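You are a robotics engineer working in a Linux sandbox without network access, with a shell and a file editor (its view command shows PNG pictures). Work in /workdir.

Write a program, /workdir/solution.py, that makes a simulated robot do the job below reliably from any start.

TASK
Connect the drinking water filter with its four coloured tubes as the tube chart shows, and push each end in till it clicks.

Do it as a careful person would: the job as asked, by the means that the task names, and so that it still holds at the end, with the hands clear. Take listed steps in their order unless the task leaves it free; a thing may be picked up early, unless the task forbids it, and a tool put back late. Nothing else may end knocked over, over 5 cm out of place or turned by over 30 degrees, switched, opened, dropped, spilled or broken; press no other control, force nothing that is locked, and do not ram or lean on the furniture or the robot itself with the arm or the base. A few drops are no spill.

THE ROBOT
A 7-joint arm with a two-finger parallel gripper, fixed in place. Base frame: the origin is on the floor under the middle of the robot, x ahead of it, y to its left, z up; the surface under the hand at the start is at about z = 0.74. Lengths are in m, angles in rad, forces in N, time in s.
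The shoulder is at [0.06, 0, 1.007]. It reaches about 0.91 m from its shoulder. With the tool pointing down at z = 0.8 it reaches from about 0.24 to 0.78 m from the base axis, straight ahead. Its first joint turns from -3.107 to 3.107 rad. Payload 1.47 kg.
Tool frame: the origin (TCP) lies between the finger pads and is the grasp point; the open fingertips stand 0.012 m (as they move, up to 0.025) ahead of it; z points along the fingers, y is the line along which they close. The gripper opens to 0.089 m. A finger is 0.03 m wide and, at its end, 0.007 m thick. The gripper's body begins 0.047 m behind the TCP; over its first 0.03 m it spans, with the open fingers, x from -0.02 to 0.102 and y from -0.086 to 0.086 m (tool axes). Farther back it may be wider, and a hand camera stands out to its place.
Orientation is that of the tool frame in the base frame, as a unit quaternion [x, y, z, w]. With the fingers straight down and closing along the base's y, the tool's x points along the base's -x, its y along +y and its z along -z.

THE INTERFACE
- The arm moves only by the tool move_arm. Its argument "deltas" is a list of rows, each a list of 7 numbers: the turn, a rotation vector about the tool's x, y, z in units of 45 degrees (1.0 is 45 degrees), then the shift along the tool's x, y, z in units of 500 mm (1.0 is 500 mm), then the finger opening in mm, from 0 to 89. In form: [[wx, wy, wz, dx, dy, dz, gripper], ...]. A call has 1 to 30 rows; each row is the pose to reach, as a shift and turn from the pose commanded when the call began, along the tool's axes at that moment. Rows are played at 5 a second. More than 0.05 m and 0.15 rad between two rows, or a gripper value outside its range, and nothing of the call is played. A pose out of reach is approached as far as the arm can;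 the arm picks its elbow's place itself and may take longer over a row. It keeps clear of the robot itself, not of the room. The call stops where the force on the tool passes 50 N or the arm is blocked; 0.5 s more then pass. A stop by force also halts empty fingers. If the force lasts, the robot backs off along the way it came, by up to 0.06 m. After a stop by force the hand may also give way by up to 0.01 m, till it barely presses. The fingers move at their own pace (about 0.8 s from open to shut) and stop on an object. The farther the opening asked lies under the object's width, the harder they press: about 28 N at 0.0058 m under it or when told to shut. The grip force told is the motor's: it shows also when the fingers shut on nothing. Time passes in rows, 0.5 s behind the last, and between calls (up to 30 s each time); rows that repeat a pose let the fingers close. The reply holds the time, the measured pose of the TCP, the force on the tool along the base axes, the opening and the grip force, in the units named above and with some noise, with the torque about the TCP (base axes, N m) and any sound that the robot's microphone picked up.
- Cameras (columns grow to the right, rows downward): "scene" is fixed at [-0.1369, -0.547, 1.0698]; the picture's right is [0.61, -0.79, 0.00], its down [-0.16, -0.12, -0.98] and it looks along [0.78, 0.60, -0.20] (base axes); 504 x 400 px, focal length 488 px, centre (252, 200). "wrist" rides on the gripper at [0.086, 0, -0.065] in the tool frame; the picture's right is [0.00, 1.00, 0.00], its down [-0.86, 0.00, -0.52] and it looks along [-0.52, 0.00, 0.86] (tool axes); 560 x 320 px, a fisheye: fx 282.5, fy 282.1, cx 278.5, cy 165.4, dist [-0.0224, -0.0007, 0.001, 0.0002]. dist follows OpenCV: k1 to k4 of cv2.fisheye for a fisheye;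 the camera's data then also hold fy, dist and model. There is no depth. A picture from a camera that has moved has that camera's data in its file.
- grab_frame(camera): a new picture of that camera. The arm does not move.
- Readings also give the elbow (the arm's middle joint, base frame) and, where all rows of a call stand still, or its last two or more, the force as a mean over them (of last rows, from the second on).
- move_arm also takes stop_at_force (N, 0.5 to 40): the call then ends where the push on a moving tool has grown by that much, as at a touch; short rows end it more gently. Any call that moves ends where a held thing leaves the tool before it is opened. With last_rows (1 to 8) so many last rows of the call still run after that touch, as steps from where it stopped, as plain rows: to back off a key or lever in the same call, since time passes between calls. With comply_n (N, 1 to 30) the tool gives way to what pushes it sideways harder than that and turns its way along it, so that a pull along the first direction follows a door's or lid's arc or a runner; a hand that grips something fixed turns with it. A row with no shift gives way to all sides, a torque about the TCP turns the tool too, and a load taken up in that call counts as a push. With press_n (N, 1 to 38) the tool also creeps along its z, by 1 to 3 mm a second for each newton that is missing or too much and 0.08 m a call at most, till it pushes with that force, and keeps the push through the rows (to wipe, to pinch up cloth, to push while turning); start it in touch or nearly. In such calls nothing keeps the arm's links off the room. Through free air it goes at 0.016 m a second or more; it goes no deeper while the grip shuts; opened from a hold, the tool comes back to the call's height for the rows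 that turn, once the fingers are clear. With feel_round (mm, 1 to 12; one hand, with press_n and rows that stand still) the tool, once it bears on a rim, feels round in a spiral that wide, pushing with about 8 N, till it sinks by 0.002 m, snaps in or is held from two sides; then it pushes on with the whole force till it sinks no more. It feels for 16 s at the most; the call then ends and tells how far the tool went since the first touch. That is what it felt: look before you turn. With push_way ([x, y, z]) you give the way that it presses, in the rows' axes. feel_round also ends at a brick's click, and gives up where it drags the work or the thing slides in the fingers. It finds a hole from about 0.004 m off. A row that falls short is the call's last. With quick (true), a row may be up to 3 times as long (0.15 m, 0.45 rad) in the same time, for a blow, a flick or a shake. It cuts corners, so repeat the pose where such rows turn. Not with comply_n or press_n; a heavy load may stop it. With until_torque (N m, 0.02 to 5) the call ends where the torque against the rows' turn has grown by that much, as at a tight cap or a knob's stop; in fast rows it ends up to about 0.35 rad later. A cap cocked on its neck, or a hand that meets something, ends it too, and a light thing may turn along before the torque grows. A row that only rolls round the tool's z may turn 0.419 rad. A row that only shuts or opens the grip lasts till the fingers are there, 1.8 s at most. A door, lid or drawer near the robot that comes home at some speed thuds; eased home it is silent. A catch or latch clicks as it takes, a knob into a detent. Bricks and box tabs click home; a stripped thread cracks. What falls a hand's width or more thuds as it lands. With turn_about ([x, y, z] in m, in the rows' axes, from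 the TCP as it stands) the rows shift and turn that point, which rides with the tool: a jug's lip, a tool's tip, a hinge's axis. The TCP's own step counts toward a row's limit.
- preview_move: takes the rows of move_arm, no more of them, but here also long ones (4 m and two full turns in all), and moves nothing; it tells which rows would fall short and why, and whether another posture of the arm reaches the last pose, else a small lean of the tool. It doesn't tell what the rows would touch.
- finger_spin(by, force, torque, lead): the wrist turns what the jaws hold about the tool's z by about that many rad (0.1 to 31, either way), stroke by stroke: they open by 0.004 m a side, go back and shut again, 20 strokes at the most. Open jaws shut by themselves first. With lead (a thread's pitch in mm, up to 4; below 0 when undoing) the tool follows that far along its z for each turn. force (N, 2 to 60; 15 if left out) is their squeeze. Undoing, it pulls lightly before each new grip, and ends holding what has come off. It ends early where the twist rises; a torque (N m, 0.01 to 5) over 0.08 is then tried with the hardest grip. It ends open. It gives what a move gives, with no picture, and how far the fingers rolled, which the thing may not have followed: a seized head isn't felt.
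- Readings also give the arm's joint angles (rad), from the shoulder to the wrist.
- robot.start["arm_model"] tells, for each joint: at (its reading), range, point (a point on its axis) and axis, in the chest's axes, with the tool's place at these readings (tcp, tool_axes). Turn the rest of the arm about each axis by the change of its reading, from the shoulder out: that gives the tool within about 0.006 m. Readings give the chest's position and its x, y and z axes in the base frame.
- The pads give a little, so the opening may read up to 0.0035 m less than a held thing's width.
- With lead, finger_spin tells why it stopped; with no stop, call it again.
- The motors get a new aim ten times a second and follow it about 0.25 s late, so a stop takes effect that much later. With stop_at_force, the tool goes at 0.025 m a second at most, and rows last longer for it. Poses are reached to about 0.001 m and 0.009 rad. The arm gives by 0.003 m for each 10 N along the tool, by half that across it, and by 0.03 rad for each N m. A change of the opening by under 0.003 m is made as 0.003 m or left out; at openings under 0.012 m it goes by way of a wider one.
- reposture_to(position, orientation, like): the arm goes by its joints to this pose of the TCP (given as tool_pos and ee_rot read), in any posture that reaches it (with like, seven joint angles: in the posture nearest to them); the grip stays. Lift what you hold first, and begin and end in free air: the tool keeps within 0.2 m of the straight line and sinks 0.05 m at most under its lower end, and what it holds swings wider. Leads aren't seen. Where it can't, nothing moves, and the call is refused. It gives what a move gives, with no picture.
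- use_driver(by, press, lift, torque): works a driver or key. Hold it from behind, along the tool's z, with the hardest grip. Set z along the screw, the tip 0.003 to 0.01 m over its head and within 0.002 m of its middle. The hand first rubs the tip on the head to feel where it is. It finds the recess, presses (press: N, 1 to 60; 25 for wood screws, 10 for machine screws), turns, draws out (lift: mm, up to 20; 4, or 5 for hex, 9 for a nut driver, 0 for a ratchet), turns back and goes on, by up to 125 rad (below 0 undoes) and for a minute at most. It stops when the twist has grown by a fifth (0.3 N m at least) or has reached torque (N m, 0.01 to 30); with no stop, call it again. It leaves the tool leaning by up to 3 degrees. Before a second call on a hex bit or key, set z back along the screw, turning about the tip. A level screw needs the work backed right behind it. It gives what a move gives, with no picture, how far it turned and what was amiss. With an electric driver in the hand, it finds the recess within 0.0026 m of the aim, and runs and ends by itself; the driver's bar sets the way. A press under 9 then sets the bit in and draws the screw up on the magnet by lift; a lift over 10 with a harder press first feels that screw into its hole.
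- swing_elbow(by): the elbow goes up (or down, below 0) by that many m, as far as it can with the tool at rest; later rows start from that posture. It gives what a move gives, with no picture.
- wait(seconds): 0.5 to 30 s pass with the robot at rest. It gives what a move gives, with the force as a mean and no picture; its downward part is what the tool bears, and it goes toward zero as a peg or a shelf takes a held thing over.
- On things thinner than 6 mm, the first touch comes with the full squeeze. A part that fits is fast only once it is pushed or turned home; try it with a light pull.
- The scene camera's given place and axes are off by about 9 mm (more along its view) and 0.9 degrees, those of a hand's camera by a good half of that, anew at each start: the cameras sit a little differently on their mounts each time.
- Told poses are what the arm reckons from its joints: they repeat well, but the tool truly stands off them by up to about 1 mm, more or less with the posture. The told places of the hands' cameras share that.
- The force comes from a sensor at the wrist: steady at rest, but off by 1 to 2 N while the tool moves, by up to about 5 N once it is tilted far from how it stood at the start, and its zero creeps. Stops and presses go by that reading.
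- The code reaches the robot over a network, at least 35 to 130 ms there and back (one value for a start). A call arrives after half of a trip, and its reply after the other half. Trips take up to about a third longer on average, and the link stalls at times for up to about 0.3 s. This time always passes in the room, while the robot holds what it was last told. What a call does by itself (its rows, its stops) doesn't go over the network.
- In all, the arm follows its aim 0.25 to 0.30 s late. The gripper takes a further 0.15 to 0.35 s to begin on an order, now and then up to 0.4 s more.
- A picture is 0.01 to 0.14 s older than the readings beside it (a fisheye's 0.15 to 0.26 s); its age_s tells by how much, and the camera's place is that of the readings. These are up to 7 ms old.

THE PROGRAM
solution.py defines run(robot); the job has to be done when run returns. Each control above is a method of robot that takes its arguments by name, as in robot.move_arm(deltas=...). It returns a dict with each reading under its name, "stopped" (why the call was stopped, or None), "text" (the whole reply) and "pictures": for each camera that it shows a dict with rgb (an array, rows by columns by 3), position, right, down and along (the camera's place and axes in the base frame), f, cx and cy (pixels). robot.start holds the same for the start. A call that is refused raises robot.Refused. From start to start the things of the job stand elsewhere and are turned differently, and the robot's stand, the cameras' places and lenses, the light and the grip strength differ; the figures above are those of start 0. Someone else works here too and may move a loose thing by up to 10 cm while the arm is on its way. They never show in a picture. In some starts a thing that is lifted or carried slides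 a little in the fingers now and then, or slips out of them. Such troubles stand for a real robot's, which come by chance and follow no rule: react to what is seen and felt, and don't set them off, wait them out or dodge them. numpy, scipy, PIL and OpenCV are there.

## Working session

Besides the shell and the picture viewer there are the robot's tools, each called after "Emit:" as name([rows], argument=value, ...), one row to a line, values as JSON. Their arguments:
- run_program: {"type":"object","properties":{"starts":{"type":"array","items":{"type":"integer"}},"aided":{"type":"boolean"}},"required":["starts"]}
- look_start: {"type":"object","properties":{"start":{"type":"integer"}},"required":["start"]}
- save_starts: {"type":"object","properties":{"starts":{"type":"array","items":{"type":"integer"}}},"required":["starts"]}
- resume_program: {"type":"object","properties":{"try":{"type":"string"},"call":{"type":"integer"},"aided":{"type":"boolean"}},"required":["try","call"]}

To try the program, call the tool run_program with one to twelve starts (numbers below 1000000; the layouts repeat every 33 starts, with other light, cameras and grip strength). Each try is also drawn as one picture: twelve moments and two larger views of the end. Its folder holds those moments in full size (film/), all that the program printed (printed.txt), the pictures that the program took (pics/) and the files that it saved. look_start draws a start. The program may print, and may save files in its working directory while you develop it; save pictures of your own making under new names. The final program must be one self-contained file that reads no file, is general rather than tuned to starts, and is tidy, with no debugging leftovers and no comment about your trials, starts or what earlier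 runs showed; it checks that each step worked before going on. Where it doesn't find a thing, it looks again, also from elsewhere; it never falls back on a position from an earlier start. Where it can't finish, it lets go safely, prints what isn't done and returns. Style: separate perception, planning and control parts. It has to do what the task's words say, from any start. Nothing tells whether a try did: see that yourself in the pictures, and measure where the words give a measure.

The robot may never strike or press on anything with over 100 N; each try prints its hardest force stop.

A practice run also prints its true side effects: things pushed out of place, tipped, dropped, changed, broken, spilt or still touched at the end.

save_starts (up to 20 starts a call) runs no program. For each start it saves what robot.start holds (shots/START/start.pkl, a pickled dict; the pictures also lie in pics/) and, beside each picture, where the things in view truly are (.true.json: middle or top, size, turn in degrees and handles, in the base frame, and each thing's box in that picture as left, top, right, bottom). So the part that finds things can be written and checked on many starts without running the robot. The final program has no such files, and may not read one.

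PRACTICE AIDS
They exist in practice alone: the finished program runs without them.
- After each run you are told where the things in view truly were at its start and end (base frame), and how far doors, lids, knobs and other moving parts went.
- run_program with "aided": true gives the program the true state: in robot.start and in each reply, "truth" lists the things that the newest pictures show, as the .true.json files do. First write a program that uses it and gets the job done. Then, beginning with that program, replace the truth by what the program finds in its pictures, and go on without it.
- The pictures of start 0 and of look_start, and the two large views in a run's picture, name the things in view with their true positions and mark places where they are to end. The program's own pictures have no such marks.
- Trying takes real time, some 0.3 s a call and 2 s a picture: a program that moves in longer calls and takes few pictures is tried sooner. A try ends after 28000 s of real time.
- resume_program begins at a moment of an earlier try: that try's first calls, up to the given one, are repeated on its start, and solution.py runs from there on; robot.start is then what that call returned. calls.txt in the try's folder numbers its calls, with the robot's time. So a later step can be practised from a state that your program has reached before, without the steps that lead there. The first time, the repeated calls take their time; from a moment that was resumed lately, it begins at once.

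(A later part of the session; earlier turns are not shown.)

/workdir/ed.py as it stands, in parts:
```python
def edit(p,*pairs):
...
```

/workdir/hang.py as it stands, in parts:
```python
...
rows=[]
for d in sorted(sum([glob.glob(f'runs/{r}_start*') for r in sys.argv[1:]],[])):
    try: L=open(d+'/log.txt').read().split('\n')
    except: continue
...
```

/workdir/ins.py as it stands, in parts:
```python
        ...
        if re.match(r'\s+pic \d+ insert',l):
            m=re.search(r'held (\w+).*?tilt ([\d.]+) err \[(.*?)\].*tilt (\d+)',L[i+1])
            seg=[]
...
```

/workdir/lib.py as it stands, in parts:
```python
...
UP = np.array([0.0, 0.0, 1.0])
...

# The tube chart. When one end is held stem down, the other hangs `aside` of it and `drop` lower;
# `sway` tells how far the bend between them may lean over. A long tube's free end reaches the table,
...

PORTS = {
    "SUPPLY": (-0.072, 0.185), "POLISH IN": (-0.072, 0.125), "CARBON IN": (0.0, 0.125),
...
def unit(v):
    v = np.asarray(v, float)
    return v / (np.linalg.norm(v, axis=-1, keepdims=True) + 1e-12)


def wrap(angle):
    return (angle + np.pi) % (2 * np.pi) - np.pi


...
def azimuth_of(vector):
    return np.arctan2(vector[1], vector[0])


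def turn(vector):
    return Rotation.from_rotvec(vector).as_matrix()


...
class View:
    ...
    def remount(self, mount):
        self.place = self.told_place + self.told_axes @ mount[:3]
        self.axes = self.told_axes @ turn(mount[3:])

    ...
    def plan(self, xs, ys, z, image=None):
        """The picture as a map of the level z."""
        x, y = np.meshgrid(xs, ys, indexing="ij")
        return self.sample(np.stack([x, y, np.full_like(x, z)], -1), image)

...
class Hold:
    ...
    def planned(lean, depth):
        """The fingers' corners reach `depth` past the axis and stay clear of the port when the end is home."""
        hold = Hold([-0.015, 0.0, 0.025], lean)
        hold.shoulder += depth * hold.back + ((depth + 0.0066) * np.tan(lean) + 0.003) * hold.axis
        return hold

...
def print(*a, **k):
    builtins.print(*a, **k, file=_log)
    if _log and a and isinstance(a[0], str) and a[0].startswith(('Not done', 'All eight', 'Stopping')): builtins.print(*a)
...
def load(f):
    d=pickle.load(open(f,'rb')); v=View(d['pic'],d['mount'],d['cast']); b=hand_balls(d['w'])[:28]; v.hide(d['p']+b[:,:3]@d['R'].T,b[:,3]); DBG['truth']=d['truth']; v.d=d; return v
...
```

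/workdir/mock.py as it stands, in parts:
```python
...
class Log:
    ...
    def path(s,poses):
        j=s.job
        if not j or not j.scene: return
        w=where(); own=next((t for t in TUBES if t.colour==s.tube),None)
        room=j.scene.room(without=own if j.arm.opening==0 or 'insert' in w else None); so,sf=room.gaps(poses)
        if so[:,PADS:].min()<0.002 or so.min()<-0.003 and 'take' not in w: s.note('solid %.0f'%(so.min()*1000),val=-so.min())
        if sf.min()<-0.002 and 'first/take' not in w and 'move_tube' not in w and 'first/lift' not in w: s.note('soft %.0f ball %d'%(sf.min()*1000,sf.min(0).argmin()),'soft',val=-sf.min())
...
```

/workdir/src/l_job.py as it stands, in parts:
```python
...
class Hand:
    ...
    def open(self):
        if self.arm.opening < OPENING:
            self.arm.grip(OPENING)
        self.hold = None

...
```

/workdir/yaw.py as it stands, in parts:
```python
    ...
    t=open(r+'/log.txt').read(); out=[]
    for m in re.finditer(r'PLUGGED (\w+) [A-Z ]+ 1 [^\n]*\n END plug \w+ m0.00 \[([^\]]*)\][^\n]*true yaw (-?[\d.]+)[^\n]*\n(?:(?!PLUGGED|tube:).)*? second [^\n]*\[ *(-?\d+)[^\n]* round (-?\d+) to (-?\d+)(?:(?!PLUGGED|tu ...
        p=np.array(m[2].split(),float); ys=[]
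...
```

```bash
cd /workdir && python3 - <<'E'
from lib import *
import glob
ims=[]
for s,ns in ((27,(1,2,6)),(16,(1,2,6)),(22,(1,2,6)),(20,(1,2,6))):
    row=[]
    best=None
    xs,ys=np.arange(0.25,0.85,0.0018),np.arange(-0.5,0.5,0.0018)
    acc=np.zeros((len(xs),len(ys),3)); w=np.zeros((len(xs),len(ys)))
    for n in range(1,9):
        v=load(glob.glob(f'runs/020_start{s}/{n:03d}_*.pkl')[0]); v.remount(load(glob.glob(f'runs/020_start{s}/009_*.pkl')[0]).d['mount'])
        im=v.plan(xs,ys,0.744); c=v.plan(xs,ys,0.744,v.clear).astype(float)*(im.sum(-1)>30)
        x,y=np.meshgrid(xs,ys,indexing='ij'); d=np.hypot(x-v.place[0],y-v.place[1]); q=c*((v.place[2]-0.744)/np.hypot(d,v.place[2]-0.744))
        m=q>w; acc[m]=im[m]; w[m]=q[m]
    ims.append(acc[::-1,::-1,::-1].astype(np.uint8))
cv2.imwrite('viz/a.png',np.vstack([np.hstack(ims[:2]),np.hstack(ims[2:])]))
E
```

```text
(no output)
```

View /workdir/viz/a.png

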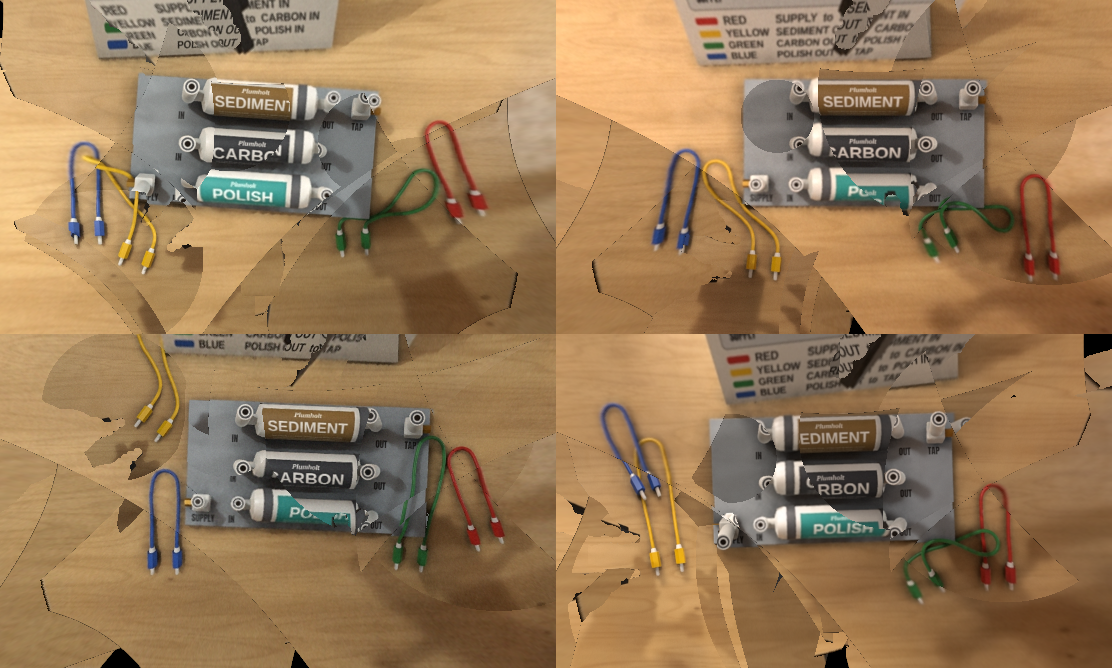

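```bash
cd /workdir && cat > rod.py <<'E'
import numpy as np, cv2
from scipy.optimize import minimize
from scipy.spatial.transform import Rotation as Ro
N=20
def rest(L,kink=0.0,at=0.04,back=0.0):
    s=(np.arange(N+1))*L/N; ds=L/N
    g=lambda c,w: np.exp(-((s-c)/w)**2)/np.exp(-((s-c)/w)**2).sum()
    hp=np.clip(1.5-np.abs(s-L/2)/0.028,0,1); hp/=hp.sum()
    return np.pi*hp+kink*(g(at,0.025)-g(L-at,0.025))+back*(-g(0.13,0.03)+g(L-0.13,0.03))
class Rod:
    def __init__(s,L,th0,B,mend=0.12):
        s.L,s.th0,s.B,s.mend=L,th0,B,mend; s.x=np.zeros((N+1)*3); s.x[3*np.arange(N+1)+1]=0.01; s.x[0::3]=0.01; s.anchor=None; s.mu=0.7
    def fk(s,X,base,R0):
        X=X.reshape(len(X),N+1,3); M=Ro.from_rotvec(X.reshape(-1,3)).as_matrix().reshape(len(X),N+1,3,3)@Ro.from_rotvec(np.outer(s.th0,[0,1,0])).as_matrix()
        R=np.tile(R0,(len(X),1,1)); p=base+R[:,:,2]*0.033; P=[p]
        for i in range(N):
            R=R@M[:,i]; p=p+R[:,:,2]*s.L/N; P.append(p)
        R=R@M[:,N]; P+=[p+R[:,:,2]*0.02,p+R[:,:,2]*0.033,p+R[:,:,2]*0.049]
        return np.stack(P,1),R[:,:,2]
    def energy(s,X,base,R0):
        P,a=s.fk(X,base,R0); ds=s.L/N
        E=0.5*s.B/ds*(X**2).sum(1)+ds*P[:,:N+1,2].sum(1)+s.mend*P[:,N+1,2]
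        r=np.r_[[0.0032]*(N+1),0.0074,0.0074,0.002]
        E+=150*(np.maximum(r-P[:,:,2],0)**2).sum(1)
        if s.anchor is not None: E+=100*((P[:,-1,:2]-s.anchor)**2).sum(1)
        return E
    def solve(s,base,R0=np.eye(3)):
        def f(x):
            E=s.energy(np.vstack([x,x+1e-6*np.eye(len(x))]),base,R0); return E[0]*1e3,(E[1:]-E[0])*1e9
        s.x=minimize(f,s.x,jac=True,method='BFGS',options=dict(gtol=2e-3,maxiter=300)).x
        s.P,s.a=[q[0] for q in s.fk(s.x[None],base,R0)]
    def step(s,base,R0=np.eye(3)):
        for _ in range(6):
            s.solve(base,R0); tip=s.P[-1]; n=300*max(0.002-tip[2],0)+300*np.maximum(0.0074-s.P[-3:-1,2],0).sum()
            if n<=0:
                if s.anchor is None: return
                s.anchor=None; continue
            if s.anchor is None: s.anchor=tip[:2].copy(); return
            d=tip[:2]-s.anchor; ft=200*np.linalg.norm(d); s.ratio=ft/n
            if ft<=s.mu*n*1.05: return
            s.anchor=s.anchor+d/np.linalg.norm(d)*min(0.008,0.03*(ft/n-s.mu)+0.001)
    def show(s,base):
        sh=s.P[-2]-base; out=sh[:2]/np.linalg.norm(sh[:2])
        return 'aside %3.0f y %3.0f drop %3.0f out-tilt %3.0f tilt %3.0f | loop x %4.0f..%3.0f y %3.0f top %3.0f'%(np.hypot(*sh[:2])*1e3,sh[1]*1e3,-sh[2]*1e3,np.degrees(np.arctan2(s.a[:2]@out,-s.a[2])),np.degrees(np.arccos(-s.a[2])),(s.P[:,0]-base[0]).min()*1e3,(s.P[:,0]-base[0]).max()*1e3,np.abs(s.P[:,1]-base[1]).max()*1e3,(s.P[:,2].max()-base[2])*1e3)
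if __name__=='__main__':
    hi=np.array([0,0,0.5])
    for B,m in ((0.003,0.05),(0.004,0.1),(0.005,0.1),(0.006,0.2),(0.008,0.2),(0.010,0.3),(0.013,0.3)):
        for L in (0.39,0.29):
            r=Rod(L,rest(L),B,m); r.solve(hi); print(B,m,L,r.show(hi))
E
time python3 rod.py
```

```text
0.003 0.05 0.39 aside  34 y   0 drop  48 out-tilt -25 tilt  25 | loop x    0..135 y   0 top 159
0.003 0.05 0.29 aside  21 y   0 drop  10 out-tilt -13 tilt  13 | loop x    0.. 57 y   0 top 159
0.004 0.1 0.39 aside  37 y  -0 drop  32 out-tilt -18 tilt  18 | loop x    0..112 y   0 top 182
0.004 0.1 0.29 aside  23 y  -0 drop   9 out-tilt -11 tilt  11 | loop x    0.. 54 y   0 top 161
0.005 0.1 0.39 aside  29 y  -0 drop  18 out-tilt -14 tilt  14 | loop x    0.. 87 y   0 top 199
0.005 0.1 0.29 aside  24 y  -0 drop   7 out-tilt  -9 tilt   9 | loop x    0.. 50 y   0 top 163
0.006 0.2 0.39 aside  36 y  -0 drop  20 out-tilt -12 tilt  12 | loop x    0.. 89 y   0 top 198
0.006 0.2 0.29 aside  26 y  -0 drop   8 out-tilt  -9 tilt   9 | loop x    0.. 51 y   0 top 162
0.008 0.2 0.39 aside  29 y  -0 drop  11 out-tilt -10 tilt  10 | loop x    0.. 69 y   0 top 208
0.008 0.2 0.29 aside  26 y  -0 drop   6 out-tilt  -8 tilt   8 | loop x    0.. 48 y   0 top 164
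0.01 0.3 0.39 aside  31 y  -0 drop  11 out-tilt  -9 tilt   9 | loop x    0.. 67 y   0 top 209
0.01 0.3 0.29 aside  27 y  -0 drop   6 out-tilt  -7 tilt   7 | loop x    0.. 48 y   0 top 164
0.013 0.3 0.39 aside  28 y  -0 drop   8 out-tilt  -8 tilt   8 | loop x    0.. 58 y   0 top 212
0.013 0.3 0.29 aside  28 y  -0 drop   5 out-tilt  -6 tilt   6 | loop x    0.. 45 y   0 top 165
real	0m0.831s
user	0m0.953s
sys	0m0.048s
```

```bash
cd /workdir && python3 - <<'E'
from rod import *
hi=np.array([0,0,0.5])
for B,m in ((0.001,0.02),(0.0012,0.05),(0.0015,0.05),(0.0015,0.1),(0.002,0.1),(0.002,0.2),(0.0025,0.2),(0.003,0.3)):
    for L in (0.39,0.29):
        r=Rod(L,rest(L),B,m); r.solve(hi); print(B,m,L,r.show(hi))
E
```

```text
0.001 0.02 0.39 aside  26 y   0 drop 215 out-tilt -27 tilt  27 | loop x    0..154 y   0 top  54
0.001 0.02 0.29 aside  18 y  -0 drop  56 out-tilt -33 tilt  33 | loop x    0..115 y   0 top  99
0.0012 0.05 0.39 aside  42 y  -0 drop 208 out-tilt -23 tilt  23 | loop x    0..160 y   0 top  56
0.0012 0.05 0.29 aside  29 y  -0 drop  53 out-tilt -26 tilt  26 | loop x    0..110 y   0 top 111
0.0015 0.05 0.39 aside  42 y  -0 drop 170 out-tilt -26 tilt  26 | loop x    0..168 y   0 top  64
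0.0015 0.05 0.29 aside  25 y   0 drop  32 out-tilt -23 tilt  23 | loop x    0.. 94 y   0 top 134
0.0015 0.1 0.39 aside  58 y  -0 drop 199 out-tilt -18 tilt  18 | loop x    0..165 y   0 top  60
0.0015 0.1 0.29 aside  37 y  -0 drop  49 out-tilt -20 tilt  20 | loop x    0..106 y   0 top 120
0.002 0.1 0.39 aside  58 y   0 drop 148 out-tilt -22 tilt  22 | loop x    0..170 y   0 top  73
0.002 0.1 0.29 aside  29 y   0 drop  25 out-tilt -17 tilt  17 | loop x    0.. 83 y   0 top 144
0.002 0.2 0.39 aside  74 y   0 drop 192 out-tilt -14 tilt  14 | loop x    0..167 y   0 top  63
0.002 0.2 0.29 aside  45 y  -0 drop  48 out-tilt -16 tilt  16 | loop x    0..103 y   0 top 124
0.0025 0.2 0.39 aside  74 y   0 drop 152 out-tilt -17 tilt  17 | loop x    0..170 y   0 top  74
0.0025 0.2 0.29 aside  37 y  -0 drop  29 out-tilt -14 tilt  14 | loop x    0.. 85 y   0 top 142
0.003 0.3 0.39 aside  81 y  -0 drop 154 out-tilt -14 tilt  14 | loop x    0..170 y   0 top  75
0.003 0.3 0.29 aside  41 y  -0 drop  32 out-tilt -13 tilt  13 | loop x    0.. 87 y   0 top 141
```

```bash
cd /workdir && cat > rod2.py <<'E'
from rod import *
import sys
ims=[]
for kink,back in ((0,0),(0.6,0.3),(1.2,0.3),(-0.6,-0.3),(-1.2,-0.3)):
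    im=np.full((260,330,3),255,np.uint8)
    def draw(r,base,c):
        P=np.vstack([base,r.P]); uv=np.c_[130+(P[:,0]-base[0])*800,250-(P[:,2]-base[2]+0.078)*800].astype(np.int32)
        cv2.polylines(im,[uv],False,c,1); cv2.polylines(im,[uv[-4:]],False,c,3)
    for splay,c in ((0,(0,0,255)),(0.05,(0,160,0)),(0.1,(255,0,0))):
        r=Rod(0.39,rest(0.39,kink,0.035,back),0.003,0.27); b=np.array([0,0,0.3]); r.solve(b)
        if splay==0: print('kink',kink,'free   ',r.show(b))
        for z in np.linspace(0.3,0.108,20): r.step(np.array([0,0,z]))
        for x in np.linspace(0,-splay,11)[1:]: r.step(np.array([x,0,0.108]))
        for z in np.linspace(0.108,0.078,4): b=np.array([-splay,0,z]); r.step(b)
        print('   splay',splay,r.show(b),'ft/n %.2f'%getattr(r,'ratio',0)); draw(r,b,c)
    cv2.line(im,(0,250),(330,250),(0,0,0)); ims.append(im)
cv2.imwrite('viz/a.png',np.hstack(ims))
E
time python3 rod2.py
```

```text
kink 0 free    aside  79 y   0 drop 143 out-tilt -15 tilt  15 | loop x    0..169 y   0 top  79
   splay 0 aside  77 y  -0 drop  61 out-tilt -11 tilt  11 | loop x    0..138 y   0 top 160 ft/n 0.19
   splay 0.05 aside 122 y  -0 drop  61 out-tilt   7 tilt   7 | loop x    0..137 y   0 top 165 ft/n 0.32
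   splay 0.1 aside 156 y  -0 drop  62 out-tilt  19 tilt  19 | loop x    0..161 y   0 top 162 ft/n 0.46
kink 0.6 free    aside  77 y  -0 drop 180 out-tilt   1 tilt   1 | loop x    0..168 y   0 top  63
   splay 0 aside  73 y  -0 drop  61 out-tilt   3 tilt   3 | loop x    0..152 y   0 top 144 ft/n 0.12
   splay 0.05 aside 118 y   0 drop  62 out-tilt  22 tilt  22 | loop x    0..150 y   0 top 151 ft/n 0.10
   splay 0.1 aside 164 y  -0 drop  65 out-tilt  39 tilt  39 | loop x    0..174 y   0 top 146 ft/n 0.16
kink 1.2 free    aside  66 y  -0 drop 199 out-tilt  20 tilt  20 | loop x    0..155 y   0 top  61
   splay 0 aside  64 y  -0 drop  63 out-tilt  24 tilt  24 | loop x    0..161 y   0 top 108 ft/n 0.09
   splay 0.05 aside 109 y   0 drop  66 out-tilt  45 tilt  45 | loop x    0..161 y   0 top 118 ft/n 0.00
   splay 0.1 aside 156 y   0 drop  70 out-tilt  64 tilt  64 | loop x    0..171 y   0 top 115 ft/n 0.00
kink -0.6 free    aside  74 y -45 drop 123 out-tilt -11 tilt  18 | loop x -147..  0 y  80 top  66
   splay 0 aside  68 y -39 drop  61 out-tilt   7 tilt   8 | loop x -141..  0 y  39 top 131 ft/n 0.21
   splay 0.05 aside  47 y -42 drop  61 out-tilt -12 tilt  12 | loop x -140..  0 y  62 top 117 ft/n 0.30
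   splay 0.1 aside  48 y -43 drop  61 out-tilt -12 tilt  12 | loop x -140..  0 y  63 top 117 ft/n 0.31
kink -1.2 free    aside  64 y -11 drop 130 out-tilt  16 tilt  25 | loop x -154..  0 y  29 top  61
   splay 0 aside  63 y  -0 drop  63 out-tilt  29 tilt  29 | loop x -154..  0 y   0 top  97 ft/n 0.05
   splay 0.05 aside  19 y  -0 drop  61 out-tilt   4 tilt   4 | loop x -159..  0 y   0 top  74 ft/n 0.09
   splay 0.1 aside  11 y  -1 drop  61 out-tilt  -0 tilt   5 | loop x -159..  0 y   4 top  67 ft/n 0.17
real	0m15.680s
user	0m15.794s
sys	0m0.068s
```

View /workdir/viz/a.png

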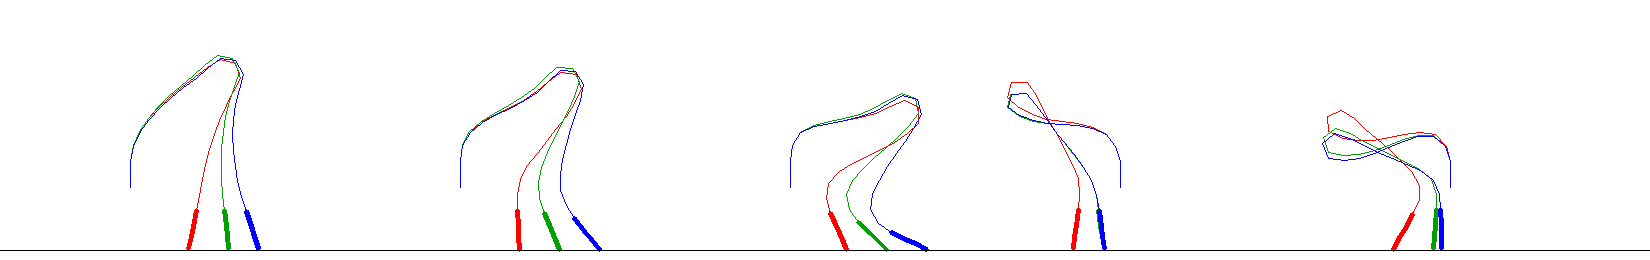

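```bash
cd /workdir && cat > land.py <<'E'
import glob,re,sys
from lib import *
out=[]
for d in sorted(sum([glob.glob(f'runs/{r}_start*') for r in sys.argv[1:]],[]),key=lambda d:int(d.split('start')[1])):
    try: L=open(d+'/log.txt').read().split('\n')
    except: continue
    for i,l in enumerate(L):
        m=re.match(r' first (\D+) (-?\d+) (-?1)',l)
        if not m: continue
        nxt=[x for x in L[i:] if 'END plug' in x or 'END found' in x or 'tube:' in x][:3]
        if len(nxt)<2 or 'END plug' not in nxt[0] or 'END found' not in nxt[1]: out.append(d[5:]+' '+m[1]+' ?'); continue
        col=nxt[0].split()[2]
        if col in('red','blue'): continue
        p,e=[np.array(re.search(r'\[(.*?)\]',x)[1].split(),float) for x in nxt[:2]]
        az=np.radians(float(re.search(r'az\+90 (\S+)',nxt[1])[1])-90); t=np.radians(float(re.search(r'tilt (\S+)',nxt[1])[1]))
        o=e-p; a=azimuth_of(o); want=np.radians(int(m[2])-int(m[3])*115)
        out.append('%s %s %s way %.0f dev %.0f r %.0f z %.0f out %.0f lat %.0f'%(d[5:].replace('_start','/'),col[0],m[1][:3]+m[1][-2:],np.degrees(want)%360,np.degrees(wrap(a-want))*int(m[3]),np.hypot(*o[:2])*1000,(e[2]-0.74)*1000,np.degrees(t)*np.cos(az-a),np.degrees(t)*np.sin(az-a)))
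for k in range(0,len(out),2): print(' | '.join(out[k:k+2]))
E
python3 land.py 016 017 020
```

```text
017/0 g POLIN way 205 dev -11 r 69 z 16 out 5 lat 26 | 020/0 g POLIN way 43 dev -76 r 21 z 30 out 6 lat 11
016/1 y CARIN way 50 dev 9 r 56 z 31 out -8 lat -5 | 017/2 y CARIN way 50 dev -16 r 68 z 30 out -8 lat -14
017/2 g POLIN way 220 dev -4 r 70 z 16 out -2 lat 22 | 017/5 y CARIN way 50 dev -17 r 57 z 30 out -5 lat -21
017/5 g POLIN way 190 dev -8 r 57 z 15 out -13 lat 15 | 020/6 y CARIN way 70 dev -32 r 97 z 15 out -2 lat -1
020/6 g POLIN way 205 dev -0 r 72 z 17 out -12 lat -5 | 017/7 y CARIN way 57 dev -16 r 68 z 29 out -3 lat -20
017/7 g POLIN way 140 dev -110 r 42 z 29 out 23 lat -7 | 016/8 y CARIN way 57 dev -27 r 61 z 43 out -5 lat -59
017/9 y CARIN way 50 dev -179 r 38 z 24 out 46 lat 37 | 017/9 g POLIN way 177 dev -9 r 58 z 16 out -14 lat -11
020/9 y CARIN way 57 dev 47 r 95 z 16 out -3 lat -10 | 020/9 g POLIN way 220 dev 3 r 66 z 16 out -12 lat 4
016/10 y CARIN way 57 dev -20 r 70 z 30 out -2 lat -20 | 017_start10 CARBON IN ?
017/10 y CARIN way 57 dev -12 r 71 z 28 out 12 lat -34 | 017/10 g POLIN way 220 dev -7 r 67 z 16 out -9 lat 12
017_start10 POLISH OUT ? | 020/10 y SEDUT way 220 dev -11 r 120 z 16 out 6 lat 6
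020/10 g POLIN way 220 dev -8 r 68 z 16 out -13 lat -7 | 020/11 y SEDUT way 220 dev -8 r 141 z 16 out 12 lat 11
020/11 g POLIN way 205 dev 6 r 64 z 16 out -13 lat 0 | 016/12 y CARIN way 43 dev 54 r 154 z 15 out 7 lat -27
017/12 y CARIN way 43 dev 51 r 94 z 16 out 0 lat -8 | 017/12 g POLIN way 197 dev 4 r 69 z 16 out 5 lat 17
017/13 y CARIN way 62 dev -13 r 64 z 29 out -6 lat 18 | 017/13 g POLIN way 220 dev -5 r 52 z 29 out -13 lat 13
020/13 y SEDUT way 213 dev -9 r 166 z 15 out 19 lat 9 | 020/13 g POLIN way 205 dev 4 r 61 z 16 out -12 lat -5
016/14 y CARIN way 62 dev 24 r 32 z 29 out -12 lat 22 | 020/15 y CARIN way 65 dev 1 r 105 z 16 out 0 lat -2
020/15 g POLIN way 197 dev -27 r 49 z 41 out 6 lat -16 | 017/16 y CARIN way 43 dev 10 r 59 z 28 out -0 lat -9
017/16 g POLIN way 190 dev 16 r 55 z 12 out 40 lat 12 | 017_start16 SUPPLY ?
017_start16 POLISH OUT ? | 020/16 y CARIN way 50 dev -1 r 130 z 13 out 30 lat -11
020/16 g POLIN way 197 dev 4 r 71 z 10 out 54 lat 8 | 017/20 y CARIN way 43 dev -16 r 76 z 32 out -8 lat -1
017/20 g POLIN way 205 dev 20 r 56 z 14 out 32 lat 20 | 020/20 y CARIN way 50 dev 12 r 117 z 16 out 10 lat 31
020/20 g POLIN way 197 dev 6 r 88 z 10 out 57 lat 10 | 017/22 g POLIN way 170 dev 17 r 48 z 17 out -16 lat -11
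020/22 y CARIN way 50 dev 16 r 114 z 12 out 51 lat 9 | 020/22 g POLIN way 170 dev 23 r 47 z 16 out -18 lat -4
017/26 y CARIN way 50 dev -21 r 73 z 31 out 0 lat -24 | 017/26 g POLIN way 213 dev 12 r 66 z 16 out 19 lat 13
020/27 y CARIN way 57 dev -0 r 106 z 15 out 10 lat -2 | 020/27 g CARUT way 220 dev -10 r 142 z 8 out 75 lat -29
020/30 y CARIN way 57 dev 8 r 102 z 16 out 1 lat -2 | 020/30 g POLIN way 197 dev 13 r 72 z 17 out -10 lat 7
```

```bash
cd /workdir && cp -r src src_v5 && cat ed.py && python3 - <<'E'
from ed import edit
edit('a_head',
 (('# The tube chart.','PORTS = {'), '''# The tube chart. When one end is plugged in, the other comes to rest `aside` of it and up to `drop` lower,
# with the bend between them `reach` away and `rise` higher. A long tube's free end reaches the table,
# so it is set down `splay` farther out, clear of the filter.
Tube = namedtuple("Tube", "colour ports length aside drop reach rise splay")
TUBES = (Tube("yellow", ("SEDIMENT OUT", "CARBON IN"), 0.38, 0.07, 0.15, 0.135, 0.15, 0.09),
         Tube("green", ("CARBON OUT", "POLISH IN"), 0.38, 0.07, 0.15, 0.135, 0.15, 0.09),
         Tube("red", ("SUPPLY", "SEDIMENT IN"), 0.28, 0.034, 0.021, 0.065, 0.145, 0.0),
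         Tube("blue", ("POLISH OUT", "TAP"), 0.28, 0.034, 0.021, 0.065, 0.145, 0.0))

'''))
edit('g_geom',
 ("hold.shoulder += depth * hold.back + ((depth + 0.0066) * np.tan(lean) + 0.003) * hold.axis",
  "hold.shoulder += depth * hold.back + (min((depth + 0.0066) * np.tan(lean), 0.03 * np.sin(lean)) + 0.003) * hold.axis"))
E
cat > bench.py <<'E'
from lib import *
import rod as Rd, pickle, os
def shape(kink,r,floor):
    R=Rd.Rod(0.39,Rd.rest(0.39,kink,0.035,0.25*np.sign(kink)),0.003,0.27); R.mu=0.0
    b=np.array([0,0,0.078-floor])
    for z in np.linspace(0.3,b[2],12): R.solve(np.array([0,0,z]))
    if r:
        d=unit(R.P[-1,:2])
        for q in np.linspace(np.linalg.norm(R.P[-1,:2]),r,5): R.anchor=d*q; R.solve(b)
    P=R.P-b; a=R.a; T=turn(-UP*azimuth_of(P[:21].mean(0)))
    print(kink,r,floor,R.show(b)); return P@T.T,T@a
if not os.path.exists('shapes.pk'):
    pickle.dump({(k,r,f):shape(k,r,f) for k in (0,0.8,1.5,-0.8,-1.5) for r,f in ((0,0),(0,0.012),(0.1,0),(0.125,0))},open('shapes.pk','wb'))
S=pickle.load(open('shapes.pk','rb'))
E
sh mklib.sh; python3 bench.py
```

```text
def edit(p,*pairs):
    p='src/'+p+'.py' if '.' not in p else p
    s=open(p).read()
    for a,b in pairs:
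        if isinstance(a,tuple):
            i=s.index(a[0]); j=s.index(a[1],i) if a[1] else len(s); s=s[:i]+b+s[j:]
        else:
            assert s.count(a)==1,(p,a,s.count(a)); s=s.replace(a,b)
    open(p,'w').write(s)
0 0 0 aside  33 y   0 drop  63 out-tilt -31 tilt  31 | loop x    0..148 y   0 top 139
0 0 0.012 aside  22 y  -0 drop  52 out-tilt -35 tilt  35 | loop x    0..144 y   0 top 145
0 0.1 0 aside 100 y  -0 drop  61 out-tilt  -1 tilt   1 | loop x    0..136 y   0 top 164
0 0.125 0 aside 123 y  -0 drop  61 out-tilt   7 tilt   7 | loop x    0..137 y   0 top 165
0.8 0 0 aside  18 y  -0 drop  64 out-tilt  38 tilt  38 | loop x  -28..167 y   0 top  71
0.8 0 0.012 aside  26 y   0 drop  53 out-tilt  43 tilt  43 | loop x  -37..166 y   0 top  71
0.8 0.1 0 aside  84 y  -0 drop  69 out-tilt  63 tilt  63 | loop x  -98..132 y   0 top  62
0.8 0.125 0 aside 108 y  -0 drop  71 out-tilt  68 tilt  68 | loop x -123..114 y   0 top  60
1.5 0 0 aside  43 y   2 drop  63 out-tilt  28 tilt  28 | loop x  -50..146 y   2 top  64
1.5 0 0.012 aside  48 y   5 drop  52 out-tilt  34 tilt  34 | loop x  -57..144 y   6 top  63
1.5 0.1 0 aside  87 y   4 drop  66 out-tilt  46 tilt  46 | loop x  -99..115 y   4 top  61
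1.5 0.125 0 aside 110 y   4 drop  67 out-tilt  53 tilt  53 | loop x -123..100 y   8 top  61
-0.8 0 0 aside  50 y  -0 drop  61 out-tilt   9 tilt   9 | loop x -150..  0 y   0 top 117
-0.8 0 0.012 aside  39 y  -0 drop  49 out-tilt   6 tilt   6 | loop x -147..  0 y   0 top 126
-0.8 0.1 0 aside  92 y  -0 drop  63 out-tilt  29 tilt  29 | loop x -145..  0 y   0 top 126
-0.8 0.125 0 aside 115 y  -0 drop  64 out-tilt  38 tilt  38 | loop x -145..  0 y   0 top 125
-1.5 0 0 aside  35 y  17 drop  65 out-tilt  35 tilt  42 | loop x -157..  0 y  27 top  64
-1.5 0 0.012 aside  24 y -18 drop  55 out-tilt  45 tilt  51 | loop x -158..  0 y  33 top  63
-1.5 0.1 0 aside  86 y  50 drop  68 out-tilt  58 tilt  58 | loop x -157..  0 y  60 top  64
-1.5 0.125 0 aside 110 y  66 drop  70 out-tilt  65 tilt  65 | loop x -155..  0 y  75 top  64
```

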